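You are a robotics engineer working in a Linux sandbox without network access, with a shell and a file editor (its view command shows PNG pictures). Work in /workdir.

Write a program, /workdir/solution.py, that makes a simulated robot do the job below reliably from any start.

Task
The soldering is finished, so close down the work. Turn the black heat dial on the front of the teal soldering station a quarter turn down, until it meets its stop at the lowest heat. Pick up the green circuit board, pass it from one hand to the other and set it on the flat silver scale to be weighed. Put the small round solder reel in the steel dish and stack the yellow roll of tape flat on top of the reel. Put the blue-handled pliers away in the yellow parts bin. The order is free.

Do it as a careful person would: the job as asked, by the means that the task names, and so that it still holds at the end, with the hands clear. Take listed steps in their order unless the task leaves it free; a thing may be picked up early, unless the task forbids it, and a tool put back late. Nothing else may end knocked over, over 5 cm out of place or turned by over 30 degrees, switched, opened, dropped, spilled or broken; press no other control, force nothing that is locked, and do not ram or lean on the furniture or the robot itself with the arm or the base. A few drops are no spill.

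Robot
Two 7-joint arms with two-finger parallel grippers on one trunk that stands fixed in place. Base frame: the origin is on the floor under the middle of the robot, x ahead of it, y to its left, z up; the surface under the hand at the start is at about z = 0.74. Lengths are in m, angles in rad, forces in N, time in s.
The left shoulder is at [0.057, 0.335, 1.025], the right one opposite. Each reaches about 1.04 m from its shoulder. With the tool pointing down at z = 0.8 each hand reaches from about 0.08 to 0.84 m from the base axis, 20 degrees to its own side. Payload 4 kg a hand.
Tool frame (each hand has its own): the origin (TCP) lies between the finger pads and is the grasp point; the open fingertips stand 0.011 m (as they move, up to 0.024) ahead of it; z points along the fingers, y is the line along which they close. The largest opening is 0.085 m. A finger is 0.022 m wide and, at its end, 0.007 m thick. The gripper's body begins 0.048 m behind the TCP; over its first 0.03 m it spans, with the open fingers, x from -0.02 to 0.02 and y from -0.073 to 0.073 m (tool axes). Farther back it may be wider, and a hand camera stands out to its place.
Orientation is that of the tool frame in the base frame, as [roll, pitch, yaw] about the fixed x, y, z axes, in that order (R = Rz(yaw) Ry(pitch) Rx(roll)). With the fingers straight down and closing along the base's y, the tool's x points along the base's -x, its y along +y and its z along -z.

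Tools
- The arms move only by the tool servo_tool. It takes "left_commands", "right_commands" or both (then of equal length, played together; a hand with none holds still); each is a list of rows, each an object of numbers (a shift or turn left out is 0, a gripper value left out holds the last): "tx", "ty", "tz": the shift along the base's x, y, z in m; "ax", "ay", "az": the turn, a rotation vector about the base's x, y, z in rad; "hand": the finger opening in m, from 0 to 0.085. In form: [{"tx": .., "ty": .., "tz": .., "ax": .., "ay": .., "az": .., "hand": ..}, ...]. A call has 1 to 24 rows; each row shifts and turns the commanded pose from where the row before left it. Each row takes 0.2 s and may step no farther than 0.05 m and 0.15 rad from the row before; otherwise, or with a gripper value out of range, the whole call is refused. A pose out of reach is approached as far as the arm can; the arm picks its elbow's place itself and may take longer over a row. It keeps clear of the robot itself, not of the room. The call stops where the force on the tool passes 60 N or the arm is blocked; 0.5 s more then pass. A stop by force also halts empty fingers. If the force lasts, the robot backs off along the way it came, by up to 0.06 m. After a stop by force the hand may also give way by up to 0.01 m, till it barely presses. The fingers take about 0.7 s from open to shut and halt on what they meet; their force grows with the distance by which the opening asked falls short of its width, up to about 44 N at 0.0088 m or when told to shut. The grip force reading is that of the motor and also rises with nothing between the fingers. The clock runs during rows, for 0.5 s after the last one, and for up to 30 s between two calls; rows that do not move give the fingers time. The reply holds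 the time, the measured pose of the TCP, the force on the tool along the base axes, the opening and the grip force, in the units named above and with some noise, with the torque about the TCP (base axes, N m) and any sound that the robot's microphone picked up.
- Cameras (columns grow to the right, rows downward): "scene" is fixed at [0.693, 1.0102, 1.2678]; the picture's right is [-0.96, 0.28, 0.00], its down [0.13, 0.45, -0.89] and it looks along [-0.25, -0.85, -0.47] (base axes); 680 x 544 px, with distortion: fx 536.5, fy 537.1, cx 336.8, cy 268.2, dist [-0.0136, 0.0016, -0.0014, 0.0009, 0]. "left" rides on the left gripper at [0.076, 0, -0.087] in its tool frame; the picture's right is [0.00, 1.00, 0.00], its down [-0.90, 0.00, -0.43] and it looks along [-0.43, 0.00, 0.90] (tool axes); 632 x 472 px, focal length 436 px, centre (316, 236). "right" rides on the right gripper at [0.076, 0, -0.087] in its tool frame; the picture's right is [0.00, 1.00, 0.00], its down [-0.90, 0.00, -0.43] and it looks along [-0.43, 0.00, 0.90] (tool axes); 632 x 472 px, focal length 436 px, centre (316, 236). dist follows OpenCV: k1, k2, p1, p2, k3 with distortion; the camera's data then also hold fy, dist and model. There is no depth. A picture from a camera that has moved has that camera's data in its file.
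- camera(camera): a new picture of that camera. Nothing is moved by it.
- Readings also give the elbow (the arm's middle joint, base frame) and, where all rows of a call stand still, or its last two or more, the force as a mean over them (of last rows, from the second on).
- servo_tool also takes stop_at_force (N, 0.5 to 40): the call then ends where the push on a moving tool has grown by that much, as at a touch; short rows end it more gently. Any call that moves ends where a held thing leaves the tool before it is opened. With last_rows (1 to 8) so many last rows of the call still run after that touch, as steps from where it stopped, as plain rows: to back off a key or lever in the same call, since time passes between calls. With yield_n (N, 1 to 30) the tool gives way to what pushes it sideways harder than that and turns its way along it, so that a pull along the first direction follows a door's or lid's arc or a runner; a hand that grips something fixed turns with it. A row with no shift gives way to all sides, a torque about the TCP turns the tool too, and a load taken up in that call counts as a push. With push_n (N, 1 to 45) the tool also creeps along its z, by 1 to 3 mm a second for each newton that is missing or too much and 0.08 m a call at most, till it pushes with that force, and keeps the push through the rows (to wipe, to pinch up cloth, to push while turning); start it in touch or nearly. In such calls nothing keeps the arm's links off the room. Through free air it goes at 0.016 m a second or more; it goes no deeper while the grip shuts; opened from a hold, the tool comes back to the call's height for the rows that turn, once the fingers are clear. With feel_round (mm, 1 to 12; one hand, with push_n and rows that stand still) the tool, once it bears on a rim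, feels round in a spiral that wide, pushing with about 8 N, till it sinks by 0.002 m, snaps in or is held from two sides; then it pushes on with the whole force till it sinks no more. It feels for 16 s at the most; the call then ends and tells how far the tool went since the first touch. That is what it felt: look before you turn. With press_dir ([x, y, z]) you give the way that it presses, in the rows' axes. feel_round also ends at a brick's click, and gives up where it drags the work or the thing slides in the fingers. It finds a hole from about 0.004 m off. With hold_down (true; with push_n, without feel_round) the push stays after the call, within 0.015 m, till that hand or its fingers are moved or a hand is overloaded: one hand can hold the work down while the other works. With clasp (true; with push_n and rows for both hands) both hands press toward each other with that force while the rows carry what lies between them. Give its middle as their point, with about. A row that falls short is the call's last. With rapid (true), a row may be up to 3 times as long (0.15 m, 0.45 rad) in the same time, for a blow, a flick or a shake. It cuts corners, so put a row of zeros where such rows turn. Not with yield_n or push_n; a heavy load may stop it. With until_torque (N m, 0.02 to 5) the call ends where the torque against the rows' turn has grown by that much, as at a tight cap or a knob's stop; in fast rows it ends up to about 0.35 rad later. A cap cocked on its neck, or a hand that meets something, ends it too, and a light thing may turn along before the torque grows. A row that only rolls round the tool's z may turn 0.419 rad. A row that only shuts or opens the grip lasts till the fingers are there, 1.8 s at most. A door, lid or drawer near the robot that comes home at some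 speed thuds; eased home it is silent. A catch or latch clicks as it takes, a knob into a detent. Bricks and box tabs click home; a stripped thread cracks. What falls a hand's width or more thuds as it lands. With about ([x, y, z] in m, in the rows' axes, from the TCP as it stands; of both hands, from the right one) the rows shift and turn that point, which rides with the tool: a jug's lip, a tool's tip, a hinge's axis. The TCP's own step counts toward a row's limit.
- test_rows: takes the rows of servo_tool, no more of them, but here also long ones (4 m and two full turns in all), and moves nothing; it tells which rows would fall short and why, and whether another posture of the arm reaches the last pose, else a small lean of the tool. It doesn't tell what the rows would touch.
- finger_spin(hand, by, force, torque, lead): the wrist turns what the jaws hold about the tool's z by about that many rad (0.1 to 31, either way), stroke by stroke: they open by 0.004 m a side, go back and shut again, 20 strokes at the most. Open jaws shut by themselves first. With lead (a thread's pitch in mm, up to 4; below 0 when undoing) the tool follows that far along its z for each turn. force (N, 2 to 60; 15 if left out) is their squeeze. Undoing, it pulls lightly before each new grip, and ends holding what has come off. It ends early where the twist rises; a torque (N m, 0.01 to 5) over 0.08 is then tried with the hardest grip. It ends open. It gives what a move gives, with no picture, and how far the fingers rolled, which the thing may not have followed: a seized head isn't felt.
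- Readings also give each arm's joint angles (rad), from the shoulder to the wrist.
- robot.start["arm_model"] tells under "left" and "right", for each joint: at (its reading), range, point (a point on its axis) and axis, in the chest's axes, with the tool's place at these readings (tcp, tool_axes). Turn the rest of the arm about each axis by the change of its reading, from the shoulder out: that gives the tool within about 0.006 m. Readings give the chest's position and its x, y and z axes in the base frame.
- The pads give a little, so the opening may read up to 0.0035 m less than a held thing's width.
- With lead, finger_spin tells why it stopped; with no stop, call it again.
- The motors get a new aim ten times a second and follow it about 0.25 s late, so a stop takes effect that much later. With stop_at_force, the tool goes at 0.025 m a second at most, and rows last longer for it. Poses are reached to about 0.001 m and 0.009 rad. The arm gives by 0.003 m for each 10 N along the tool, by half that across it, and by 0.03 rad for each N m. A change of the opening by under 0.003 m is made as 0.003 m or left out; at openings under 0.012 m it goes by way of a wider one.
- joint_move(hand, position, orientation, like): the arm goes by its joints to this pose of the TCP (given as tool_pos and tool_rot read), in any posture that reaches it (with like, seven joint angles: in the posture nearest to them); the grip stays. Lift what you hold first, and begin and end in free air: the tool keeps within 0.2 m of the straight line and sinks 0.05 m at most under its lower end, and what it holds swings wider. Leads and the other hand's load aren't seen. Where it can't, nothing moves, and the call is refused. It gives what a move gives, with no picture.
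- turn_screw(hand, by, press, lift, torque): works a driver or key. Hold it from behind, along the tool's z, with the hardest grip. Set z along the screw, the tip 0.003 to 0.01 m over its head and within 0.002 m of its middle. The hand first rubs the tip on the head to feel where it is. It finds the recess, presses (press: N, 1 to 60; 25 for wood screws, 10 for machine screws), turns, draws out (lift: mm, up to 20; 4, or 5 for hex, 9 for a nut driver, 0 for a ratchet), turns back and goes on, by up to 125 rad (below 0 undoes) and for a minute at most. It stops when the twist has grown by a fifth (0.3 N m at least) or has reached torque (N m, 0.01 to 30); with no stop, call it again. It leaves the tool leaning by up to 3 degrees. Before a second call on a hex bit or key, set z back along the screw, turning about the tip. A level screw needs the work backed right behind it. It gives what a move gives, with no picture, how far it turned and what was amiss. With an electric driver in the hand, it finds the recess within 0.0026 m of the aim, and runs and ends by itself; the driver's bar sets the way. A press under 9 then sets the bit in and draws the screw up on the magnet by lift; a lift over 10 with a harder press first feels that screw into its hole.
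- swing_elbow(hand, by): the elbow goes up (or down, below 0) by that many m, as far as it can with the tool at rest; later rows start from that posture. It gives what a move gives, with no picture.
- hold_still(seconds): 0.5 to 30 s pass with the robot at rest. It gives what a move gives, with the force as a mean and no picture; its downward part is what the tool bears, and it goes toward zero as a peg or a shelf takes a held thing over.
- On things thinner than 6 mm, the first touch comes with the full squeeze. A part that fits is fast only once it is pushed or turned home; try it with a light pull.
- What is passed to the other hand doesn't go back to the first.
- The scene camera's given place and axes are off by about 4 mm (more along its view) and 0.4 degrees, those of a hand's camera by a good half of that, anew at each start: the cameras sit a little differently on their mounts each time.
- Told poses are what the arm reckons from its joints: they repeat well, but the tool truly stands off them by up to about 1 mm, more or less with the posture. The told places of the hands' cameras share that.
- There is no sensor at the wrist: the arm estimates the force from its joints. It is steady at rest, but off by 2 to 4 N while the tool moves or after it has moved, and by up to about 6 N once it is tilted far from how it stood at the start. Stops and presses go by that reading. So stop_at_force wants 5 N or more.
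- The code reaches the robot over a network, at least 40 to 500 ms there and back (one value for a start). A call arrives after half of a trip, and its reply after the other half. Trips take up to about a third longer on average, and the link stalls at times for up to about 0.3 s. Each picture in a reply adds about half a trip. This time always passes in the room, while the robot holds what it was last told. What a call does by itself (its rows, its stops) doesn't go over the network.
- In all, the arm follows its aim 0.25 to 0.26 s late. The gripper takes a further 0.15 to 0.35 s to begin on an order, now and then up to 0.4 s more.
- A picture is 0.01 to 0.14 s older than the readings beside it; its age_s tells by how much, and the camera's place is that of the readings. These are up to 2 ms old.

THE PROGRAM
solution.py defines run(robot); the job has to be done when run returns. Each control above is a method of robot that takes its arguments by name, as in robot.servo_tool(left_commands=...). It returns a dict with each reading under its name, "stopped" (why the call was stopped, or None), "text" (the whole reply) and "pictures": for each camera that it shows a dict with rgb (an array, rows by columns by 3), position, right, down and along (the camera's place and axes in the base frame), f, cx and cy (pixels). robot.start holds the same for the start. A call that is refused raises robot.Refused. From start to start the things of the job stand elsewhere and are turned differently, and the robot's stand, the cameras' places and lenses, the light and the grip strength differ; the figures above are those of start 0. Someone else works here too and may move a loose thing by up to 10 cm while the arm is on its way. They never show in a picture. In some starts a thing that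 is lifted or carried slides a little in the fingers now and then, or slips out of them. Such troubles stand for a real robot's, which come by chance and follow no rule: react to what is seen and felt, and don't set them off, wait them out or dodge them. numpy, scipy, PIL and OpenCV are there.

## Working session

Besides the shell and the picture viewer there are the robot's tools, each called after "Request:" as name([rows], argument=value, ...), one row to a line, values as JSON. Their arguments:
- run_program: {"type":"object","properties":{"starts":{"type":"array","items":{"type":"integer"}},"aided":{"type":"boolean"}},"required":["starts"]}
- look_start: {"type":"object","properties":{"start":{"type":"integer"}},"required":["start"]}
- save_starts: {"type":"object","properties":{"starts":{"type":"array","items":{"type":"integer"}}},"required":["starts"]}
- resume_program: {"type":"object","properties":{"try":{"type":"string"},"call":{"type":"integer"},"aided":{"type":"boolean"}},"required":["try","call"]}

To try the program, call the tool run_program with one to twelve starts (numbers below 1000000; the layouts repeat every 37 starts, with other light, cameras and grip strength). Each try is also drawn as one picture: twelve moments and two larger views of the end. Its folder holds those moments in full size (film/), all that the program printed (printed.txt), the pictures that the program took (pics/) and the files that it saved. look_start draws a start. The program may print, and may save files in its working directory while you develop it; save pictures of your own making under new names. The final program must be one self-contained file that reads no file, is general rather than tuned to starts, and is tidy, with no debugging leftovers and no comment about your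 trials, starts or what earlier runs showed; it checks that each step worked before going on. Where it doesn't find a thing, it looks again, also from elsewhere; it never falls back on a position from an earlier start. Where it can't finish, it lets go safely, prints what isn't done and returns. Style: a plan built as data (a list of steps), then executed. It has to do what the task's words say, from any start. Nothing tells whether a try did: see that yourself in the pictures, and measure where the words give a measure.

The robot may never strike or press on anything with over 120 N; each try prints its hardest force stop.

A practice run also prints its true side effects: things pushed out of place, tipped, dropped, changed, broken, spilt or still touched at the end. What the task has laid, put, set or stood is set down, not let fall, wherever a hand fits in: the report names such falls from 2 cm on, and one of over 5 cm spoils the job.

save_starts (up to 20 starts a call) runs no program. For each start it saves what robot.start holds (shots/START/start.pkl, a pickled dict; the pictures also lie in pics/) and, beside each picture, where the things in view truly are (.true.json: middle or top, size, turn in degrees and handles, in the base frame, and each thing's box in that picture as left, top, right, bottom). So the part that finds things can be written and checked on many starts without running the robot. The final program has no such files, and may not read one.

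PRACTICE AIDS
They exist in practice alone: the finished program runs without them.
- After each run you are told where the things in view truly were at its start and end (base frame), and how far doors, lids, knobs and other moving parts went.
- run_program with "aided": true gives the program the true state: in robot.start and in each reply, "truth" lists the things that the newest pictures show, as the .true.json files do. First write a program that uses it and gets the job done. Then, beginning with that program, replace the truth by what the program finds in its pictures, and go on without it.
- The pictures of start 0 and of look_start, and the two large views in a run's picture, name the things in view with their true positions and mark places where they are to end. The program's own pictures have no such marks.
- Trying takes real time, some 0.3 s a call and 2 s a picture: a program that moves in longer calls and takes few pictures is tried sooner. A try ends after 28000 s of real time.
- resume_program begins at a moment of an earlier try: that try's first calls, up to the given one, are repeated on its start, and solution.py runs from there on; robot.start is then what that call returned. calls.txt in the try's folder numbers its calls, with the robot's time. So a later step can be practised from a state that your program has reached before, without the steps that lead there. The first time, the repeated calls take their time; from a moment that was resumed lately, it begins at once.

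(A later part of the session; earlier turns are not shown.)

Request:
run_program(starts=[2,3,10,11,12,13,14,15,16,17], aided=true)

```text
start 2: the program ran to its end; ended at 322 s after 162 calls; force stops 0; side effects: none; picture: runs/013_start2/film.png
truly, at the start (base frame, m): soldering heat dial middle [0.897, 0.13, 0.788], turned to -10.0 degrees (shut -100.0, open 100.0); servo power board middle [0.685, 0.171, 0.751], turned 173.0 degrees; bench scale pan top [0.658, -0.34, 0.758], turned -90.0 degrees; solder reel middle [0.518, -0.022, 0.751], turned 60.0 degrees; dish top [0.362, -0.069, 0.754], turned 71.0 degrees; insulating tape middle [0.417, -0.365, 0.749], turned -153.0 degrees; pliers middle [0.336, 0.117, 0.748], turned 11.0 degrees; yellow parts bin top [0.387, 0.403, 0.743], turned -9.0 degrees; servo tester switch middle [0.569, 0.253, 0.768], slid to 0.0 (shut 0.0, open 0.007); servo tester knob middle [0.604, 0.25, 0.773], turned to -90.0 degrees (shut -90.0, open 90.0); second servo plug middle [0.532, 0.193, 0.741], turned 0.0 degrees; servo tester middle [0.6, 0.25, 0.753], turned -90.0 degrees; first servo plug middle [0.6, 0.211, 0.752], turned 0.0 degrees; steel parts dish middle [0.362, -0.069, 0.761], turned 71.0 degrees; yellow parts bin middle [0.387, 0.403, 0.795], turned -9.0 degrees; stock servo horn middle [0.438, 0.365, 0.745], turned 67.0 degrees
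truly, at the end (base frame, m): soldering heat dial middle [0.896, 0.133, 0.788], turned to -100.0 degrees (shut -100.0, open 100.0); servo power board middle [0.655, -0.341, 0.769], turned -150.0 degrees; bench scale pan top [0.658, -0.34, 0.758], turned -90.0 degrees; solder reel middle [0.362, -0.068, 0.765], turned 112.0 degrees; dish top [0.362, -0.069, 0.754], turned 71.0 degrees; insulating tape middle [0.361, -0.069, 0.785], turned -111.0 degrees; sanding block middle [0.34, -0.61, 0.735], turned -80.0 degrees; spare printed tail boom middle [0.58, 0.61, 0.754], turned -70.0 degrees; yellow parts bin middle [0.387, 0.403, 0.795], turned -9.0 degrees; eraser middle [0.32, -0.74, 0.726], turned -118.0 degrees; bench scale tare button middle [0.554, -0.395, 0.759], slid to -0.0 (shut 0.0, open 0.002); black test lead middle [0.625, 0.442, 0.747]; desk lamp plug middle [0.753, -0.61, 0.798], turned -90.0 degrees; glue tube middle [0.62, 0.791, 0.749], turned 47.0 degrees; red test lead middle [0.651, 0.443, 0.748]; cardboard offcut middle [0.688, 0.657, 0.741], turned -20.0 degrees
truly, parts that move: soldering heat dial turns from -100 (shut) to 100 (open) degrees: -10 at the start, -100 to -10 on the way, -100 at the end; servo tester switch slides from 0 (shut) to 7 (open) mm: 0 at the start, 0 to 0 on the way, 0 at the end; servo tester knob turns from -90 (shut) to 90 (open) degrees: -90 at the start, -90 to -90 on the way, -90 at the end; bench scale tare button slides from 0 (shut) to 2 (open) mm: -0 at the start, -0 to -0 on the way, -0 at the end; soldering station switch slides from 0 (shut) to 7 (open) mm: 0 at the start, 0 to 0 on the way, 0 at the end; esc key slides from 0 (shut) to 1 (open) mm: -0 at the start, -0 to -0 on the way, -0 at the end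; second spare servo shaft turns from 0 (shut) to 92 (open) degrees: 0 at the start, 0 to 0 on the way, 0 at the end; first spare servo shaft turns from 0 (shut) to 92 (open) degrees: 0 at the start, 0 to 0 on the way, 0 at the end
All steps are done.

start 3: the program ran to its end; ended at 322 s after 177 calls; force stops 0; side effects: none; picture: runs/013_start3/film.png
truly, at the start (base frame, m): soldering heat dial middle [0.847, 0.18, 0.788], turned to -10.0 degrees (shut -100.0, open 100.0); servo power board middle [0.647, 0.215, 0.751], turned -98.0 degrees; bench scale pan top [0.608, -0.29, 0.758], turned -90.0 degrees; solder reel middle [0.482, 0.01, 0.751], turned 84.0 degrees; dish top [0.31, -0.132, 0.754], turned 177.0 degrees; insulating tape middle [0.229, -0.324, 0.749], turned 179.0 degrees; pliers middle [0.274, 0.076, 0.748], turned 93.0 degrees; yellow parts bin top [0.31, 0.291, 0.743], turned 2.0 degrees; steel parts dish middle [0.31, -0.132, 0.761], turned 177.0 degrees; bench scale tare button middle [0.504, -0.345, 0.759], slid to -0.0 (shut 0.0, open 0.002); spare cardboard wing middle [0.569, -0.086, 0.741], turned -87.0 degrees; spare printed tail boom middle [0.53, 0.66, 0.754], turned -70.0 degrees; bench scale middle [0.59, -0.29, 0.749], turned -90.0 degrees; yellow parts bin middle [0.31, 0.291, 0.795], turned 2.0 degrees; black test lead middle [0.575, 0.492, 0.747]
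truly, at the end (base frame, m): soldering heat dial middle [0.847, 0.179, 0.788], turned to -100.0 degrees (shut -100.0, open 100.0); servo power board middle [0.605, -0.291, 0.769], turned -144.0 degrees; bench scale pan top [0.608, -0.29, 0.758], turned -90.0 degrees; solder reel middle [0.307, -0.13, 0.765], turned 42.0 degrees; dish top [0.31, -0.132, 0.754], turned 177.0 degrees; insulating tape middle [0.307, -0.131, 0.785], turned -117.0 degrees; sanding block middle [0.29, -0.56, 0.735], turned -80.0 degrees; black test lead middle [0.575, 0.492, 0.747]; red test lead middle [0.601, 0.493, 0.748]; desk lamp plug middle [0.703, -0.56, 0.798], turned -90.0 degrees; eraser middle [0.27, -0.69, 0.726], turned -118.0 degrees; red meter plug middle [0.695, 0.526, 0.78], turned -90.0 degrees; desk lamp middle [0.581, -0.87, 0.948], turned -105.0 degrees
truly, parts that move: soldering heat dial turns from -100 (shut) to 100 (open) degrees: -10 at the start, -100 to -10 on the way, -100 at the end; bench scale tare button slides from 0 (shut) to 2 (open) mm: -0 at the start, -0 to -0 on the way, -0 at the end; servo tester switch slides from 0 (shut) to 7 (open) mm: 0 at the start, 0 to 0 on the way, 0 at the end; servo tester knob turns from -90 (shut) to 90 (open) degrees: -90 at the start, -90 to -90 on the way, -90 at the end; soldering station switch slides from 0 (shut) to 7 (open) mm: 0 at the start, 0 to 0 on the way, 0 at the end; second spare servo shaft turns from 0 (shut) to 92 (open) degrees: 0 at the start, 0 to 0 on the way, 0 at the end; first spare servo shaft turns from 0 (shut) to 92 (open) degrees: 0 at the start, 0 to 0 on the way, 0 at the end
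put the solder reel in the dish: the solder reel slipped out of the fingers
put the solder reel in the dish: the solder reel slipped out of the fingers
All steps are done.

start 10: the program ran to its end; ended at 289 s after 141 calls; force stops 0; side effects: none; picture: runs/013_start10/film.png
truly, at the start (base frame, m): soldering heat dial middle [0.897, 0.08, 0.788], turned to -10.0 degrees (shut -100.0, open 100.0); servo power board middle [0.716, 0.152, 0.751], turned 75.0 degrees; bench scale pan top [0.658, -0.39, 0.758], turned -90.0 degrees; solder reel middle [0.603, -0.045, 0.751], turned 81.0 degrees; dish top [0.33, -0.106, 0.754], turned -90.0 degrees; insulating tape middle [0.325, -0.379, 0.749], turned -61.0 degrees; pliers middle [0.466, -0.038, 0.748], turned 111.0 degrees; yellow parts bin top [0.346, 0.339, 0.743], turned 157.0 degrees; servo tester switch middle [0.569, 0.203, 0.768], slid to 0.0 (shut 0.0, open 0.007); second servo plug middle [0.532, 0.143, 0.741], turned 0.0 degrees; servo tester knob middle [0.604, 0.2, 0.773], turned to -90.0 degrees (shut -90.0, open 90.0); servo lead middle [0.549, 0.091, 0.742]; second spare servo middle [0.545, 0.035, 0.753], turned -90.0 degrees; first servo plug middle [0.6, 0.161, 0.752], turned 0.0 degrees; stock servo horn middle [0.398, 0.284, 0.745], turned 157.0 degrees; servo tester middle [0.6, 0.2, 0.753], turned -90.0 degrees
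truly, at the end (base frame, m): soldering heat dial middle [0.897, 0.079, 0.788], turned to -100.0 degrees (shut -100.0, open 100.0); servo power board middle [0.654, -0.39, 0.769], turned -155.0 degrees; bench scale pan top [0.658, -0.39, 0.758], turned -90.0 degrees; solder reel middle [0.33, -0.105, 0.765], turned 82.0 degrees; dish top [0.33, -0.106, 0.754], turned -90.0 degrees; insulating tape middle [0.331, -0.106, 0.785], turned -95.0 degrees; sanding block middle [0.34, -0.66, 0.735], turned -80.0 degrees; spare printed tail boom middle [0.58, 0.56, 0.754], turned -70.0 degrees; bench scale tare button middle [0.554, -0.445, 0.759], slid to -0.0 (shut 0.0, open 0.002); yellow parts bin middle [0.346, 0.339, 0.795], turned 157.0 degrees; glue tube middle [0.619, 0.741, 0.749], turned 47.0 degrees; eraser middle [0.32, -0.79, 0.726], turned -118.0 degrees; glue tube cap middle [0.671, 0.694, 0.756], turned 47.0 degrees; cardboard offcut middle [0.688, 0.608, 0.741], turned -20.0 degrees
truly, parts that move: soldering heat dial turns from -100 (shut) to 100 (open) degrees: -10 at the start, -100 to -10 on the way, -100 at the end; servo tester switch slides from 0 (shut) to 7 (open) mm: 0 at the start, 0 to 0 on the way, 0 at the end; servo tester knob turns from -90 (shut) to 90 (open) degrees: -90 at the start, -90 to -90 on the way, -90 at the end; bench scale tare button slides from 0 (shut) to 2 (open) mm: -0 at the start, -0 to -0 on the way, -0 at the end; soldering station switch slides from 0 (shut) to 7 (open) mm: 0 at the start, 0 to 0 on the way, 0 at the end; esc key slides from 0 (shut) to 1 (open) mm: -0 at the start, -0 to -0 on the way, -0 at the end; second spare servo shaft turns from 0 (shut) to 92 (open) degrees: 0 at the start, 0 to 0 on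 the way, 0 at the end; first spare servo shaft turns from 0 (shut) to 92 (open) degrees: 0 at the start, 0 to 0 on the way, 0 at the end
All steps are done.

start 11: the program ran to its end; ended at 280 s after 156 calls; force stops 0; side effects: none; picture: runs/013_start11/film.png
truly, at the start (base frame, m): soldering heat dial middle [0.897, 0.13, 0.788], turned to -10.0 degrees (shut -100.0, open 100.0); servo power board middle [0.672, -0.027, 0.751], turned 52.0 degrees; bench scale pan top [0.658, -0.34, 0.758], turned -90.0 degrees; solder reel middle [0.542, -0.059, 0.751], turned 167.0 degrees; dish top [0.381, -0.058, 0.754], turned 60.0 degrees; insulating tape middle [0.383, -0.401, 0.749], turned -108.0 degrees; pliers middle [0.371, 0.1, 0.748], turned 17.0 degrees; yellow parts bin top [0.411, 0.321, 0.743], turned -78.0 degrees; second spare servo middle [0.545, 0.085, 0.753], turned -90.0 degrees; yellow parts bin middle [0.411, 0.321, 0.795], turned -78.0 degrees; second servo plug middle [0.532, 0.193, 0.741], turned 0.0 degrees; servo lead middle [0.549, 0.141, 0.742]; servo tester switch middle [0.569, 0.253, 0.768], slid to 0.0 (shut 0.0, open 0.007); stock servo horn middle [0.395, 0.26, 0.745], turned -2.0 degrees; servo tester knob middle [0.604, 0.25, 0.773], turned to -90.0 degrees (shut -90.0, open 90.0); first servo plug middle [0.6, 0.211, 0.752], turned 0.0 degrees
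truly, at the end (base frame, m): soldering heat dial middle [0.897, 0.131, 0.788], turned to -99.9 degrees (shut -100.0, open 100.0); servo power board middle [0.654, -0.341, 0.769], turned -151.0 degrees; bench scale pan top [0.658, -0.34, 0.758], turned -90.0 degrees; solder reel middle [0.381, -0.058, 0.765], turned -139.0 degrees; dish top [0.381, -0.058, 0.754], turned 60.0 degrees; insulating tape middle [0.381, -0.059, 0.785], turned -7.0 degrees; sanding block middle [0.34, -0.61, 0.735], turned -80.0 degrees; spare printed tail boom middle [0.58, 0.61, 0.754], turned -70.0 degrees; eraser middle [0.32, -0.74, 0.726], turned -118.0 degrees; bench scale tare button middle [0.554, -0.395, 0.759], slid to -0.0 (shut 0.0, open 0.002); yellow parts bin middle [0.411, 0.321, 0.795], turned -78.0 degrees; black test lead middle [0.625, 0.442, 0.747]; glue tube middle [0.62, 0.791, 0.749], turned 47.0 degrees; cardboard offcut middle [0.688, 0.657, 0.741], turned -20.0 degrees; red test lead middle [0.651, 0.443, 0.748]
truly, parts that move: soldering heat dial turns from -100 (shut) to 100 (open) degrees: -10 at the start, -100 to -9.8 on the way, -99.9 at the end; servo tester switch slides from 0 (shut) to 7 (open) mm: 0 at the start, 0 to 0 on the way, 0 at the end; servo tester knob turns from -90 (shut) to 90 (open) degrees: -90 at the start, -90 to -90 on the way, -90 at the end; bench scale tare button slides from 0 (shut) to 2 (open) mm: -0 at the start, -0 to -0 on the way, -0 at the end; soldering station switch slides from 0 (shut) to 7 (open) mm: 0 at the start, 0 to 0 on the way, 0 at the end; esc key slides from 0 (shut) to 1 (open) mm: -0 at the start, -0 to -0 on the way, -0 at the end; first spare servo shaft turns from 0 (shut) to 92 (open) degrees: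 0 at the start, 0 to 0 on the way, 0 at the end; second spare servo shaft turns from 0 (shut) to 92 (open) degrees: 0 at the start, 0 to 0 on the way, 0 at the end
All steps are done.

start 12: the program ran to its end; ended at 282 s after 149 calls; force stops 0; side effects: none; picture: runs/013_start12/film.png
truly, at the start (base frame, m): soldering heat dial middle [0.897, 0.13, 0.788], turned to -10.0 degrees (shut -100.0, open 100.0); servo power board middle [0.658, -0.028, 0.751], turned -69.0 degrees; bench scale pan top [0.658, -0.34, 0.758], turned -90.0 degrees; solder reel middle [0.572, 0.017, 0.751], turned -55.0 degrees; dish top [0.412, -0.092, 0.754], turned -154.0 degrees; insulating tape middle [0.333, -0.307, 0.749], turned -177.0 degrees; pliers middle [0.41, 0.2, 0.748], turned -171.0 degrees; yellow parts bin top [0.36, 0.436, 0.743], turned -24.0 degrees; steel parts dish middle [0.412, -0.092, 0.761], turned -154.0 degrees; spare cardboard wing middle [0.619, -0.136, 0.741], turned -87.0 degrees; red wire clipping middle [0.68, -0.2, 0.741], turned 70.0 degrees; bench scale middle [0.64, -0.34, 0.749], turned -90.0 degrees; bench scale tare button middle [0.554, -0.395, 0.759], slid to -0.0 (shut 0.0, open 0.002); servo tester switch middle [0.569, 0.253, 0.768], slid to 0.0 (shut 0.0, open 0.007); red jumper pin middle [0.751, -0.227, 0.741], turned -114.0 degrees; second servo plug middle [0.532, 0.193, 0.741], turned 0.0 degrees
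truly, at the end (base frame, m): soldering heat dial middle [0.897, 0.13, 0.788], turned to -100.0 degrees (shut -100.0, open 100.0); servo power board middle [0.656, -0.341, 0.769], turned 101.0 degrees; bench scale pan top [0.658, -0.34, 0.758], turned -90.0 degrees; solder reel middle [0.412, -0.092, 0.765], turned -61.0 degrees; dish top [0.412, -0.092, 0.754], turned -154.0 degrees; insulating tape middle [0.411, -0.093, 0.785], turned -33.0 degrees; yellow parts bin middle [0.36, 0.436, 0.795], turned -24.0 degrees; sanding block middle [0.34, -0.61, 0.735], turned -80.0 degrees; spare printed tail boom middle [0.58, 0.61, 0.754], turned -70.0 degrees; eraser middle [0.32, -0.74, 0.726], turned -118.0 degrees; bench scale tare button middle [0.554, -0.395, 0.759], slid to -0.0 (shut 0.0, open 0.002); black test lead middle [0.625, 0.442, 0.747]; glue tube middle [0.62, 0.791, 0.749], turned 47.0 degrees; cardboard offcut middle [0.688, 0.657, 0.741], turned -20.0 degrees; red test lead middle [0.651, 0.443, 0.748]; glue tube cap middle [0.671, 0.744, 0.756], turned 47.0 degrees
truly, parts that move: soldering heat dial turns from -100 (shut) to 100 (open) degrees: -10 at the start, -100 to -9.9 on the way, -100 at the end; bench scale tare button slides from 0 (shut) to 2 (open) mm: -0 at the start, -0 to -0 on the way, -0 at the end; servo tester switch slides from 0 (shut) to 7 (open) mm: 0 at the start, 0 to 0 on the way, 0 at the end; first spare servo shaft turns from 0 (shut) to 92 (open) degrees: 0 at the start, 0 to 0 on the way, 0 at the end; servo tester knob turns from -90 (shut) to 90 (open) degrees: -90 at the start, -90 to -90 on the way, -90 at the end; soldering station switch slides from 0 (shut) to 7 (open) mm: 0 at the start, 0 to 0 on the way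, 0 at the end; esc key slides from 0 (shut) to 1 (open) mm: -0 at the start, -0 to -0 on the way, -0 at the end; second spare servo shaft turns from 0 (shut) to 92 (open) degrees: 0 at the start, 0 to 0 on the way, 0 at the end
All steps are done.

start 13: the program ran to its end; ended at 380 s after 183 calls; force stops 0; side effects: none; picture: runs/013_start13/film.png
truly, at the start (base frame, m): soldering heat dial middle [0.847, 0.13, 0.788], turned to -10.0 degrees (shut -100.0, open 100.0); servo power board middle [0.654, -0.004, 0.751], turned -143.0 degrees; bench scale pan top [0.608, -0.34, 0.758], turned -90.0 degrees; solder reel middle [0.549, 0.024, 0.751], turned 12.0 degrees; dish top [0.367, -0.01, 0.754], turned -178.0 degrees; insulating tape middle [0.271, -0.219, 0.749], turned -159.0 degrees; pliers middle [0.23, 0.148, 0.748], turned 92.0 degrees; servo tester switch middle [0.519, 0.253, 0.768], slid to 0.0 (shut 0.0, open 0.007); servo tester knob middle [0.554, 0.25, 0.773], turned to -90.0 degrees (shut -90.0, open 90.0); servo tester middle [0.55, 0.25, 0.753], turned -90.0 degrees; first servo plug middle [0.55, 0.211, 0.752], turned 0.0 degrees; bench scale tare button middle [0.504, -0.395, 0.759], slid to -0.0 (shut 0.0, open 0.002); bench scale middle [0.59, -0.34, 0.749], turned -90.0 degrees; second servo plug middle [0.482, 0.193, 0.741], turned 0.0 degrees; spare cardboard wing middle [0.569, -0.136, 0.741], turned -87.0 degrees; red wire clipping middle [0.63, -0.2, 0.741], turned 70.0 degrees
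truly, at the end (base frame, m): soldering heat dial middle [0.847, 0.126, 0.788], turned to -100.0 degrees (shut -100.0, open 100.0); servo power board middle [0.605, -0.34, 0.769], turned -150.0 degrees; bench scale pan top [0.608, -0.34, 0.758], turned -90.0 degrees; solder reel middle [0.367, -0.011, 0.765], turned 8.0 degrees; dish top [0.367, -0.01, 0.754], turned -178.0 degrees; insulating tape middle [0.367, -0.009, 0.785], turned 92.0 degrees; spare printed tail boom middle [0.53, 0.61, 0.754], turned -70.0 degrees; sanding block middle [0.29, -0.61, 0.735], turned -80.0 degrees; yellow parts bin middle [0.317, 0.418, 0.795], turned -49.0 degrees; bench scale tare button middle [0.504, -0.395, 0.759], slid to -0.0 (shut 0.0, open 0.002); desk lamp plug middle [0.703, -0.61, 0.798], turned -90.0 degrees; black test lead middle [0.575, 0.442, 0.747]; cardboard offcut middle [0.638, 0.658, 0.741], turned -20.0 degrees; glue tube cap middle [0.621, 0.744, 0.756], turned 47.0 degrees; red test lead middle [0.601, 0.443, 0.748]; glue tube middle [0.569, 0.791, 0.749], turned 47.0 degrees
truly, parts that move: soldering heat dial turns from -100 (shut) to 100 (open) degrees: -10 at the start, -100 to -9.9 on the way, -100 at the end; servo tester switch slides from 0 (shut) to 7 (open) mm: 0 at the start, 0 to 0 on the way, 0 at the end; servo tester knob turns from -90 (shut) to 90 (open) degrees: -90 at the start, -90 to -90 on the way, -90 at the end; bench scale tare button slides from 0 (shut) to 2 (open) mm: -0 at the start, -0 to -0 on the way, -0 at the end; second spare servo shaft turns from 0 (shut) to 92 (open) degrees: 0 at the start, 0 to 0 on the way, 0 at the end; soldering station switch slides from 0 (shut) to 7 (open) mm: 0 at the start, 0 to 0 on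 the way, 0 at the end; esc key slides from 0 (shut) to 1 (open) mm: -0 at the start, -0 to -0 on the way, -0 at the end; first spare servo shaft turns from 0 (shut) to 92 (open) degrees: 0 at the start, 0 to 0 on the way, 0 at the end
All steps are done.

start 14: the program ran to its end; ended at 285 s after 148 calls; force stops 0; side effects: none; picture: runs/013_start14/film.png
truly, at the start (base frame, m): soldering heat dial middle [0.847, 0.08, 0.788], turned to -10.0 degrees (shut -100.0, open 100.0); servo power board middle [0.664, -0.094, 0.751], turned -11.0 degrees; bench scale pan top [0.608, -0.39, 0.758], turned -90.0 degrees; solder reel middle [0.573, -0.07, 0.751], turned 117.0 degrees; insulating tape middle [0.421, -0.37, 0.749], turned -127.0 degrees; pliers middle [0.219, 0.016, 0.748], turned -91.0 degrees; bench scale tare button middle [0.504, -0.445, 0.759], slid to -0.0 (shut 0.0, open 0.002); bench scale middle [0.59, -0.39, 0.749], turned -90.0 degrees; spare printed tail boom middle [0.53, 0.56, 0.754], turned -70.0 degrees; red wire clipping middle [0.63, -0.25, 0.741], turned 70.0 degrees; spare cardboard wing middle [0.569, -0.186, 0.741], turned -87.0 degrees; steel parts dish middle [0.358, -0.171, 0.761], turned 148.0 degrees; red jumper pin middle [0.701, -0.277, 0.741], turned -114.0 degrees; glue tube cap middle [0.621, 0.694, 0.756], turned 47.0 degrees; glue tube middle [0.57, 0.741, 0.749], turned 47.0 degrees; cardboard offcut middle [0.638, 0.607, 0.741], turned -20.0 degrees
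truly, at the end (base frame, m): soldering heat dial middle [0.847, 0.08, 0.788], turned to -100.0 degrees (shut -100.0, open 100.0); servo power board middle [0.605, -0.391, 0.769], turned -155.0 degrees; bench scale pan top [0.608, -0.39, 0.758], turned -90.0 degrees; solder reel middle [0.358, -0.172, 0.765], turned -137.0 degrees; insulating tape middle [0.357, -0.173, 0.785], turned -38.0 degrees; spare printed tail boom middle [0.53, 0.56, 0.754], turned -70.0 degrees; sanding block middle [0.29, -0.66, 0.735], turned -80.0 degrees; desk lamp plug middle [0.703, -0.66, 0.798], turned -90.0 degrees; cardboard offcut middle [0.638, 0.607, 0.741], turned -20.0 degrees; yellow parts bin middle [0.327, 0.349, 0.795], turned 134.0 degrees; black test lead middle [0.575, 0.392, 0.747]; bench scale middle [0.59, -0.39, 0.749], turned -90.0 degrees; eraser middle [0.27, -0.79, 0.726], turned -118.0 degrees; black meter plug middle [0.695, 0.454, 0.78], turned -90.0 degrees; red test lead middle [0.601, 0.393, 0.748]
truly, parts that move: soldering heat dial turns from -100 (shut) to 100 (open) degrees: -10 at the start, -100 to -10 on the way, -100 at the end; bench scale tare button slides from 0 (shut) to 2 (open) mm: -0 at the start, -0 to -0 on the way, -0 at the end; servo tester switch slides from 0 (shut) to 7 (open) mm: 0 at the start, 0 to 0 on the way, 0 at the end; servo tester knob turns from -90 (shut) to 90 (open) degrees: -90 at the start, -90 to -90 on the way, -90 at the end; laptop lid turns from 0 (shut) to 130 (open) degrees: 108 at the start, 108 to 108 on the way, 108 at the end; soldering station switch slides from 0 (shut) to 7 (open) mm: 0 at the start, 0 to 0 on the way, 0 at the end; esc key slides from 0 (shut) to 1 (open) mm: -0 at the start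, -0 to -0 on the way, -0 at the end; second spare servo shaft turns from 0 (shut) to 92 (open) degrees: 0 at the start, 0 to 0 on the way, 0 at the end
All steps are done.

start 15: the program ran to its end; ended at 256 s after 141 calls; force stops 0; side effects: none; picture: runs/013_start15/film.png
truly, at the start (base frame, m): soldering heat dial middle [0.847, 0.13, 0.788], turned to -10.0 degrees (shut -100.0, open 100.0); servo power board middle [0.641, 0.11, 0.751], turned -113.0 degrees; bench scale pan top [0.608, -0.34, 0.758], turned -90.0 degrees; solder reel middle [0.451, -0.032, 0.751], turned 87.0 degrees; dish top [0.329, -0.065, 0.754], turned 178.0 degrees; insulating tape middle [0.372, -0.274, 0.749], turned -112.0 degrees; pliers middle [0.377, 0.102, 0.748], turned -5.0 degrees; yellow parts bin top [0.351, 0.334, 0.743], turned -41.0 degrees; yellow parts bin middle [0.351, 0.334, 0.795], turned -41.0 degrees; bench scale tare button middle [0.504, -0.395, 0.759], slid to -0.0 (shut 0.0, open 0.002); servo tester switch middle [0.519, 0.253, 0.768], slid to 0.0 (shut 0.0, open 0.007); bench scale middle [0.59, -0.34, 0.749], turned -90.0 degrees; servo tester knob middle [0.554, 0.25, 0.773], turned to -90.0 degrees (shut -90.0, open 90.0); stock servo horn middle [0.374, 0.275, 0.745], turned 34.0 degrees; second servo plug middle [0.482, 0.193, 0.741], turned 0.0 degrees; first servo plug middle [0.55, 0.211, 0.752], turned 0.0 degrees
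truly, at the end (base frame, m): soldering heat dial middle [0.847, 0.13, 0.788], turned to -100.0 degrees (shut -100.0, open 100.0); servo power board middle [0.604, -0.341, 0.769], turned 30.0 degrees; bench scale pan top [0.608, -0.34, 0.758], turned -90.0 degrees; solder reel middle [0.329, -0.065, 0.765], turned 137.0 degrees; dish top [0.329, -0.065, 0.754], turned 178.0 degrees; insulating tape middle [0.329, -0.066, 0.785], turned -31.0 degrees; pliers middle [0.345, 0.33, 0.751], turned -41.0 degrees; yellow parts bin top [0.351, 0.334, 0.743], turned -41.0 degrees; spare printed tail boom middle [0.53, 0.61, 0.754], turned -70.0 degrees; sanding block middle [0.29, -0.61, 0.735], turned -80.0 degrees; bench scale tare button middle [0.504, -0.395, 0.759], slid to -0.0 (shut 0.0, open 0.002); desk lamp plug middle [0.703, -0.61, 0.798], turned -90.0 degrees; black test lead middle [0.575, 0.442, 0.747]; stock servo horn middle [0.319, 0.402, 0.745], turned -41.0 degrees; red test lead middle [0.601, 0.443, 0.748]; eraser middle [0.27, -0.74, 0.726], turned -118.0 degrees
truly, parts that move: soldering heat dial turns from -100 (shut) to 100 (open) degrees: -10 at the start, -100 to -9.9 on the way, -100 at the end; bench scale tare button slides from 0 (shut) to 2 (open) mm: -0 at the start, -0 to -0 on the way, -0 at the end; servo tester switch slides from 0 (shut) to 7 (open) mm: 0 at the start, 0 to 0 on the way, 0 at the end; servo tester knob turns from -90 (shut) to 90 (open) degrees: -90 at the start, -90 to -90 on the way, -90 at the end; soldering station switch slides from 0 (shut) to 7 (open) mm: 0 at the start, 0 to 0 on the way, 0 at the end; second spare servo shaft turns from 0 (shut) to 92 (open) degrees: 0 at the start, 0 to 0 on the way,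 0 at the end; first spare servo shaft turns from 0 (shut) to 92 (open) degrees: 0 at the start, 0 to 0 on the way, 0 at the end
All steps are done.

start 16: the program ran to its end; ended at 312 s after 152 calls; force stops 0; side effects: none; picture: runs/013_start16/film.png
truly, at the start (base frame, m): soldering heat dial middle [0.847, 0.08, 0.788], turned to -10.0 degrees (shut -100.0, open 100.0); servo power board middle [0.669, -0.075, 0.751], turned -140.0 degrees; bench scale pan top [0.608, -0.39, 0.758], turned -90.0 degrees; solder reel middle [0.523, -0.044, 0.751], turned -70.0 degrees; dish top [0.281, -0.133, 0.754], turned -23.0 degrees; insulating tape middle [0.324, -0.29, 0.749], turned -120.0 degrees; pliers middle [0.351, 0.042, 0.748], turned 0.0 degrees; spare printed tail boom middle [0.53, 0.56, 0.754], turned -70.0 degrees; glue tube cap middle [0.621, 0.694, 0.756], turned 47.0 degrees; glue tube middle [0.57, 0.741, 0.749], turned 47.0 degrees; cardboard offcut middle [0.638, 0.607, 0.741], turned -20.0 degrees; steel parts dish middle [0.281, -0.133, 0.761], turned -23.0 degrees; spare cardboard wing middle [0.569, -0.186, 0.741], turned -87.0 degrees; small hex key middle [0.653, 0.702, 0.741], turned -90.0 degrees; black meter plug middle [0.695, 0.454, 0.78], turned -90.0 degrees; black test lead middle [0.575, 0.392, 0.747]
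truly, at the end (base frame, m): soldering heat dial middle [0.848, 0.076, 0.788], turned to -98.4 degrees (shut -100.0, open 100.0); servo power board middle [0.605, -0.39, 0.769], turned 24.0 degrees; bench scale pan top [0.608, -0.39, 0.758], turned -90.0 degrees; solder reel middle [0.281, -0.132, 0.765], turned 135.0 degrees; dish top [0.281, -0.133, 0.754], turned -23.0 degrees; insulating tape middle [0.281, -0.133, 0.785], turned -63.0 degrees; spare printed tail boom middle [0.53, 0.56, 0.754], turned -70.0 degrees; bench scale tare button middle [0.504, -0.445, 0.759], slid to -0.0 (shut 0.0, open 0.002); sanding block middle [0.29, -0.66, 0.735], turned -80.0 degrees; glue tube middle [0.57, 0.741, 0.749], turned 47.0 degrees; glue tube cap middle [0.621, 0.694, 0.756], turned 47.0 degrees; cardboard offcut middle [0.638, 0.607, 0.741], turned -20.0 degrees; black test lead middle [0.575, 0.392, 0.747]; bench scale middle [0.59, -0.39, 0.749], turned -90.0 degrees; eraser middle [0.27, -0.79, 0.726], turned -118.0 degrees; red test lead middle [0.601, 0.393, 0.748]
truly, parts that move: soldering heat dial turns from -100 (shut) to 100 (open) degrees: -10 at the start, -98.4 to -10 on the way, -98.4 at the end; servo tester knob turns from -90 (shut) to 90 (open) degrees: -90 at the start, -90 to -90 on the way, -90 at the end; servo tester switch slides from 0 (shut) to 7 (open) mm: 0 at the start, 0 to 0 on the way, 0 at the end; bench scale tare button slides from 0 (shut) to 2 (open) mm: -0 at the start, -0 to -0 on the way, -0 at the end; laptop lid turns from 0 (shut) to 130 (open) degrees: 108 at the start, 108 to 108 on the way, 108 at the end; soldering station switch slides from 0 (shut) to 7 (open) mm: 0 at the start, 0 to 0 on the way, 0 at the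 end; esc key slides from 0 (shut) to 1 (open) mm: -0 at the start, -0 to -0 on the way, -0 at the end; second spare servo shaft turns from 0 (shut) to 92 (open) degrees: 0 at the start, 0 to 0 on the way, 0 at the end
All steps are done.

start 17: the program ran to its end; ended at 352 s after 180 calls; force stops 0; side effects: none; picture: runs/013_start17/film.png
truly, at the start (base frame, m): soldering heat dial middle [0.897, 0.08, 0.788], turned to -10.0 degrees (shut -100.0, open 100.0); servo power board middle [0.718, -0.086, 0.751], turned 81.0 degrees; bench scale pan top [0.658, -0.39, 0.758], turned -90.0 degrees; solder reel middle [0.609, -0.034, 0.751], turned -50.0 degrees; dish top [0.339, -0.128, 0.754], turned 29.0 degrees; insulating tape middle [0.329, -0.474, 0.749], turned -2.0 degrees; pliers middle [0.342, 0.025, 0.748], turned -171.0 degrees; bench scale tare button middle [0.554, -0.445, 0.759], slid to -0.0 (shut 0.0, open 0.002); spare cardboard wing middle [0.619, -0.186, 0.741], turned -87.0 degrees; steel parts dish middle [0.339, -0.128, 0.761], turned 29.0 degrees; bench scale middle [0.64, -0.39, 0.749], turned -90.0 degrees; servo tester switch middle [0.569, 0.203, 0.768], slid to 0.0 (shut 0.0, open 0.007); second servo plug middle [0.532, 0.143, 0.741], turned 0.0 degrees; servo tester knob middle [0.604, 0.2, 0.773], turned to -90.0 degrees (shut -90.0, open 90.0); second spare servo middle [0.545, 0.035, 0.753], turned -90.0 degrees; servo lead middle [0.549, 0.091, 0.742]
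truly, at the end (base frame, m): soldering heat dial middle [0.898, 0.073, 0.788], turned to -100.0 degrees (shut -100.0, open 100.0); servo power board middle [0.655, -0.391, 0.769], turned -51.0 degrees; bench scale pan top [0.658, -0.39, 0.758], turned -90.0 degrees; solder reel middle [0.339, -0.129, 0.765], turned 61.0 degrees; dish top [0.339, -0.128, 0.754], turned 29.0 degrees; insulating tape middle [0.339, -0.13, 0.785], turned 153.0 degrees; yellow parts bin middle [0.402, 0.433, 0.795], turned -93.0 degrees; sanding block middle [0.34, -0.66, 0.735], turned -80.0 degrees; spare printed tail boom middle [0.58, 0.56, 0.754], turned -70.0 degrees; bench scale tare button middle [0.554, -0.445, 0.759], slid to -0.0 (shut 0.0, open 0.002); glue tube middle [0.62, 0.741, 0.749], turned 47.0 degrees; eraser middle [0.32, -0.79, 0.726], turned -118.0 degrees; glue tube cap middle [0.671, 0.694, 0.756], turned 47.0 degrees; cardboard offcut middle [0.688, 0.607, 0.741], turned -20.0 degrees
truly, parts that move: soldering heat dial turns from -100 (shut) to 100 (open) degrees: -10 at the start, -100 to -10 on the way, -100 at the end; bench scale tare button slides from 0 (shut) to 2 (open) mm: -0 at the start, -0 to -0 on the way, -0 at the end; servo tester switch slides from 0 (shut) to 7 (open) mm: 0 at the start, 0 to 0 on the way, 0 at the end; servo tester knob turns from -90 (shut) to 90 (open) degrees: -90 at the start, -90 to -90 on the way, -90 at the end; soldering station switch slides from 0 (shut) to 7 (open) mm: 0 at the start, 0 to 0 on the way, 0 at the end; first spare servo shaft turns from 0 (shut) to 92 (open) degrees: 0 at the start, 0 to 0 on the way, 0 at the end; second spare servo shaft turns from 0 (shut) to 92 (open) degrees: 0 at the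 start, 0 to 0 on the way, 0 at the end
All steps are done.
```

```bash
cd /workdir/runs; for s in 16 17; do echo == $s; awk '/   dial/{c++} c>=1{print} c>=2{exit}' 013_start$s/log.txt | cut -c1-170; done; grep -h "   dial" 01[23]_start*/log.txt | cut -c1-150
```

```text
== 16
   dial -10.5 (-10.0, array([-0.8, -3.2,  0.8])) 0.4 mount [ 0.1  2.2 -3. ]
#18 t68.5 servo l n1  [804.1  76.6 815.5] y0 t55 w33.1 g0 F[-1 -1  0] q[ 50  65  42  85  10  -9 -56] 
#19 t70.8 servo l n7 G [824.7  76.5 800. ] y1 t55 w33.1 g0 F[-2  0  1] q[ 47  68  41  79  10  -7 -56] 
#20 t71.8 servo l n1  [824.8  75.8 801.7] y-7 t54 w33.1 g0 F[-1  1  0] q[ 49  69  43  78  10  -3 -55] 
#21 t77.4 servo l n1  [824.9  77.4 801.7] y-7 t54 w21.1 g4 F[-1  2  0] q[ 49  69  43  78  10  -3 -55] 
#22 t81.1 servo l n15  [824.8  84.8 800.4] y34 t47 w21.1 g4 F[0 3 2] q[ 31  63  22  87  14 -29 -62] 
#23 t82.8 servo l n1  [824.8  84.7 800.4] y34 t47 w33.1 g0 F[ 0 -1 -1] q[ 31  63  22  87  14 -29 -62] 
#24 t84.7 servo l n6  [824.2  72.2 799.5] y-6 t54 w33.6 g1 F[0 2 0] q[ 50  69  43  77   7  -2 -53] 
#25 t86.9 servo l n1  [823.6  77.7 799.6] y-6 t54 w22.1 g20 F[-3  6  2] q[ 49  69  43  78   7  -2 -53] 
#26 t90.6 servo l n15  [823.8  80.1 798.5] y34 t47 w22.1 g20 F[-5  5  2] q[ 31  63  21  87  13 -29 -61] 
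#27 t92.3 servo l n1  [823.8  80.  798.6] y34 t47 w33.6 g0 F[-1  0  0] q[ 31  63  21  87  13 -29 -61] 
#28 t94.3 servo l n6  [825.1  70.  801.5] y-7 t54 w33.6 g0 F[0 1 0] q[ 49  69  42  77   8  -2 -52] 
#29 t96.4 servo l n1  [825.8  74.1 801.5] y-7 t54 w21.6 g21 F[-3  2  1] q[ 49  69  42  77   8  -2 -51] 
#30 t100.1 servo l n15  [825.3  81.1 800.3] y34 t47 w21.6 g20 F[1 4 1] q[ 30  63  20  87  13 -30 -61] 
#31 t101.8 servo l n1  [825.4  80.9 800.5] y34 t47 w33.1 g0 F[-1 -1  0] q[ 30  63  20  87  14 -30 -61] 
#32 t103.2 servo l n3  [791.2  88.6 820. ] y34 t47 w33.1 g0 F[0 0 0] q[ 31  59  21  95  12 -33 -59] 
#33 t105.2 servo l n3  [792.1  88.1 938.8] y34 t47 w33.1 g0 F[0 0 0] q[ 29  45  17  94  21 -19 -62] 
#34 t109.1 servo l n15  [ 419.4  599.6 1100. ] y85 t-0 w85.2 g0 F[-2  1  1] q[-17  20  31  75 -10  88 -39] 
#36 t114.3 servo l n21  [786.8  76.4 825.1] y1 t55 w40.3 g0 F[0 0 0] q[ 56  67  51  88  36 -12 -88] 
#37 camera left
   dial -102.2 (-98.4, array([-0.6, -2.6,  0.5])) 0.4 mount [ 0.1  2.2 -3. ]
== 17
   dial -10.3 (-10.0, array([-0.6, -2.2,  0.9])) 0.6 mount [-1.6  0.4  7. ]
#17 t59.2 servo l n1  [853.8  76.9 815.8] y1 t55 w33.9 g0 F[0 1 0] q[ 43  68  37  73   7  -2 -50] 
#18 t61.4 servo l n7 G [875.9  78.2 800.3] y1 t55 w33.9 g0 F[0 0 2] q[ 40  70  35  67   7   0 -49] 
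#19 t62.4 servo l n1  [873.7  76.2 801.3] y-7 t55 w33.9 g0 F[1 0 1] q[ 43  72  39  66   7   3 -49] 
#20 t63.9 servo l n1  [873.5  78.3 801.6] y-7 t55 w21.1 g19 F[0 2 1] q[ 43  72  39  66   7   3 -49] 
#21 t67.5 servo l n15  [873.8  84.9 800.3] y34 t47 w21.1 g20 F[-5  4  3] q[ 23  66  12  75  13 -20 -54] 
#22 t69.8 servo l n1  [873.8  84.9 800.3] y34 t47 w33.9 g0 F[-1  0  1] q[ 23  66  12  75  13 -20 -54] 
#23 t71.7 servo l n6  [876.1  72.8 799. ] y-6 t54 w33.9 g0 F[1 1 1] q[ 42  72  39  64   6   5 -48] 
#24 t72.9 servo l n1  [876.   77.9 799.8] y-6 t55 w21.1 g19 F[-2  4  2] q[ 43  72  39  65   6   4 -48] 
#25 t76.6 servo l n15  [875.7  83.5 798.6] y34 t47 w21.1 g20 F[-3  4  1] q[ 22  66  10  74  12 -20 -52] 
#26 t78.3 servo l n1  [875.7  83.5 798.7] y34 t47 w33.9 g0 F[-1 -2  1] q[ 22  66  10  74  12 -20 -52] 
#27 t80.3 servo l n6  [874.3  70.4 801.4] y-7 t54 w34.4 g1 F[1 1 1] q[ 43  72  39  65   4   5 -45] 
#28 t81.8 servo l n1  [873.3  76.5 801.4] y-6 t54 w22.1 g19 F[-2  6  3] q[ 43  72  39  65   4   5 -46] 
#29 t85.4 servo l n15  [873.8  79.2 799.9] y34 t47 w21.6 g19 F[-4  5  2] q[ 22  66   9  75  11 -20 -50] 
#30 t87.6 servo l n1  [873.8  79.1 800.1] y34 t47 w33.9 g0 F[ 0 -1  0] q[ 22  66   9  75  11 -20 -50] 
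#31 t89.1 servo l n3  [841.9  85.2 819.8] y34 t47 w33.9 g0 F[1 0 0] q[ 22  61   9  84  10 -25 -48] 
#32 t91.1 servo l n3  [842.1  84.9 938.1] y34 t47 w33.9 g0 F[-1  0  0] q[ 19  49   4  83  14 -12 -48] 
#33 t95.7 servo l n16  [ 420.6  600.2 1101.7] y85 t-0 w85.1 g0 F[0 0 0] q[-15  20  34  74 -11  89 -38] 
#35 t101.5 servo l n21  [837.3  79.1 824.8] y1 t55 w40.3 g0 F[0 0 1] q[ 46  66  40  77  25  -4 -69] 
#36 camera left
   dial -93.0 (-86.9, array([-0.5, -1.9,  0.9])) 0.6 mount [-1.6  0.4  7. ]
   dial -9.6 (-10.0, array([-2.9, -1.4, -0.1])) -0.0 mount [-0.6  2.   5.1]
   dial -100.7 (-100.0, array([-3.2, -0.7,  0.1])) -0.0 mount [-0.6  2.   5.1]
   dial -10.3 (-10.0, array([-1.5,  0.7,  1.2])) -0.0 mount [-0.6  1.5  0.9]
   dial -100.6 (-100.0, array([-1.9,  1.1,  1.4])) -0.0 mount [-0.6  1.5  0.9]
   dial -10.1 (-10.0, array([ 1. , -1.1,  0.9])) -0.1 mount [ 1.3  1.7 -2.2]
   dial -100.7 (-100.0, array([ 1.3, -0.8,  1.1])) -0.1 mount [ 1.3  1.7 -2.2]
   dial -9.8 (-10.0, array([-1.7,  2.7,  0.7])) 0.4 mount [-0.7 -0.3  2.4]
   dial -99.4 (-99.9, array([-2.3,  2.9,  0.3])) 0.4 mount [-0.7 -0.3  2.4]
   dial -10.0 (-10.0, array([1.1, 0.4, 0.8])) 0.2 mount [-1.2  2.3  1.3]
   dial -101.1 (-100.0, array([-0. ,  0.9,  0.9])) 0.2 mount [-1.2  2.3  1.3]
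   dial -10.5 (-10.0, array([-2. , -2. ,  0.8])) -0.0 mount [ 0.9  2.  -3.4]
   dial -83.3 (-81.1, array([-1.2, -1.8,  0.8])) -0.0 mount [ 0.9  2.  -3.4]
   dial -82.5 (-81.1, array([-1.3, -1.8,  0.9])) -0.0 mount [ 0.9  2.  -3.4]
   dial -102.6 (-100.0, array([-1.7, -1.9,  1.1])) -0.0 mount [ 0.9  2.  -3.4]
   dial -9.9 (-10.0, array([-2.7, -0.6, -0.1])) 0.2 mount [-0.5 -1.2 -0. ]
   dial -101.3 (-100.0, array([-2.6, -0.5,  0.3])) 0.2 mount [-0.5 -1.2 -0. ]
   dial -10.4 (-10.0, array([0.7, 1.2, 1.1])) 0.0 mount [-0.1 -3.1  7.3]
   dial -100.2 (-100.0, array([0.2, 1.5, 0.8])) 0.0 mount [-0.1 -3.1  7.3]
   dial -10.5 (-10.0, array([-0.8, -3.2,  0.8])) 0.4 mount [ 0.1  2.2 -3. ]
   dial -102.2 (-98.4, array([-0.6, -2.6,  0.5])) 0.4 mount [ 0.1  2.2 -3. ]
   dial -10.3 (-10.0, array([-0.6, -2.2,  0.9])) 0.6 mount [-1.6  0.4  7. ]
   dial -93.0 (-86.9, array([-0.5, -1.9,  0.9])) 0.6 mount [-1.6  0.4  7. ]
   dial -91.8 (-86.9, array([-0.6, -1.8,  0.6])) 0.6 mount [-1.6  0.4  7. ]
   dial -105.1 (-100.0, array([-0.5, -1.9,  0.8])) 0.6 mount [-1.6  0.4  7. ]
   dial -103.9 (-100.0, array([-0.2, -2. ,  0.7])) 0.6 mount [-1.6  0.4  7. ]
   dial -104.7 (-100.0, array([-0.4, -1.9,  0.9])) 0.6 mount [-1.6  0.4  7. ]
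   dial -9.9 (-10.0, array([-0.4,  1.8,  1.1])) -0.1 mount [-1.1  0.6 -0.9]
   dial -70.6 (-73.1, array([-0.1,  1.7,  0.8])) -0.1 mount [-1.1  0.6 -0.9]
   dial -70.1 (-73.1, array([-0.3,  2.2,  1.1])) -0.1 mount [-1.1  0.6 -0.9]
   dial -97.2 (-100.0, array([-0.7,  1.4,  1.1])) -0.1 mount [-1.1  0.6 -0.9]
   dial -9.6 (-10.0, array([-1.1, -1.6,  0.8])) 0.1 mount [3.2 0.1 3.4]
   dial -101.2 (-100.0, array([-1.1, -1.6,  0.8])) 0.1 mount [3.2 0.1 3.4]
```

```bash
cd /workdir/runs; grep -H "SLID\|None$\|None None\|MISSING\|>>>\|test \|joint" 01[23]_start*/log.txt | grep -v "survey.*slant\|All steps\|sight.*slant" | cut -c1-210 | sed 's/_start/_/; s/.log.txt//'
```

```text
012_4:   sight parts bin None None
013_10:   hold pliers c0.97 e0.91 s0.73 @[350 338 864] err [ 5.6 -2.1  3.6] yaw -0.5 slant 4/1 SLID [ 3.8  0.4 -4.3] 4
013_10:   hold circuit board c0.96 e0.98 s1.00 @[521 -76 790] err [ 2.4  2.5 -1.9] yaw 0.4 slant 2/1 SLID [ 5.  -0.5  0.6] -2
013_11:   sight parts bin None None
013_11:#131 t246.9 joint r n0  [ 420.3 -600.  1099.4] y-16 t0 w85.3 g0 F[-1  2  0] q[-51  20 -22  73   7  88  14] 
013_13:#76 t187.3 joint l n0  [ 420.5  600.3 1099.8] y16 t0 w85.2 g0 F[-1  1 -1] q[-52  21 -23  73   8  88  14] 
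013_13:   sight solder reel None None
013_13:   sight solder reel None None
013_13:   sight solder reel None None
013_13:   survey solder reel MISSING
013_13:   survey solder reel MISSING
013_13:   survey solder reel MISSING
013_13:   survey solder reel MISSING
013_13:   survey solder reel MISSING
013_13:   survey solder reel MISSING
013_14:   hold circuit board c0.82 e0.95 s0.61 @[ 556 -123  788] err [-2.7 -2.7 -1.7] yaw -0.2 slant 1/0 SLID [-4.5 -1.1  2.1] 1
013_14:   hold circuit board c0.95 e0.98 s1.00 @[ 563 -116  790] err [ 0.3  1.  -1.9] yaw -0.3 slant 2/1 SLID [ 5.6  0.9 -0.2] -2
013_15:   hold pliers c0.95 e0.84 s0.38 @[347 339 860] err [2.1 0.1 1.3] yaw 0.5 slant 1/1 SLID [-5.4 -1.4 -1.2] -1
013_16:   sight parts bin None None
013_16:#70 t177.8 joint r n0  [ 420.2 -600.2 1100.1] y-16 t-0 w85.2 g0 F[0 0 0] q[-53  21 -25  73   8  88  13] 
013_16:   hold circuit board c0.69 e0.98 s0.60 @[639  -6 790] err [-0.1 -5.   0.3] yaw 0.3 slant 1/1 SLID [-4.8  2.2  1.8] 2
013_16:   hold circuit board c0.96 e0.98 s1.00 @[641   5 788] err [ 2.4 -0.5 -1. ] yaw -0.2 slant 2/1 SLID [ 5.2 -1.2 -0.2] -2
013_2:#55 t158.6 joint l n0  [ 419.7  599.7 1099.7] y16 t0 w85.2 g0 F[ 0 -2 -2] q[-52  21 -23  73   8  88  14] 
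013_3:>>> put the solder reel in the dish: the solder reel slipped out of the fingers
013_3:>>> put the solder reel in the dish: the solder reel slipped out of the fingers
013_3:#153 test left hand would fall short: row 10, 11, 12, 13, 14 (row 10: the arm would meet the other arm; short by 0.031 m and 0.052 rad; another posture of the arm reaches the last pose)
013_3:#154 test left hand would fall short: row 10, 11, 12, 13, 14 (row 10: the arm would meet the other arm; short by 0.031 m and 0.052 rad; another posture of the arm reaches the last pose)
013_3:#155 test left hand would fall short: row 12, 13, 14, 15, 16 (row 12: the arm would meet the other arm; short by 0.032 m and 0.157 rad; another posture of the arm reaches the last pose)
013_3:#156 test left hand would fall short: row 13, 14, 15, 16, 17 (row 13: the arm would meet the other arm; short by 0.031 m and 0.157 rad; another posture of the arm reaches the last pose)
```

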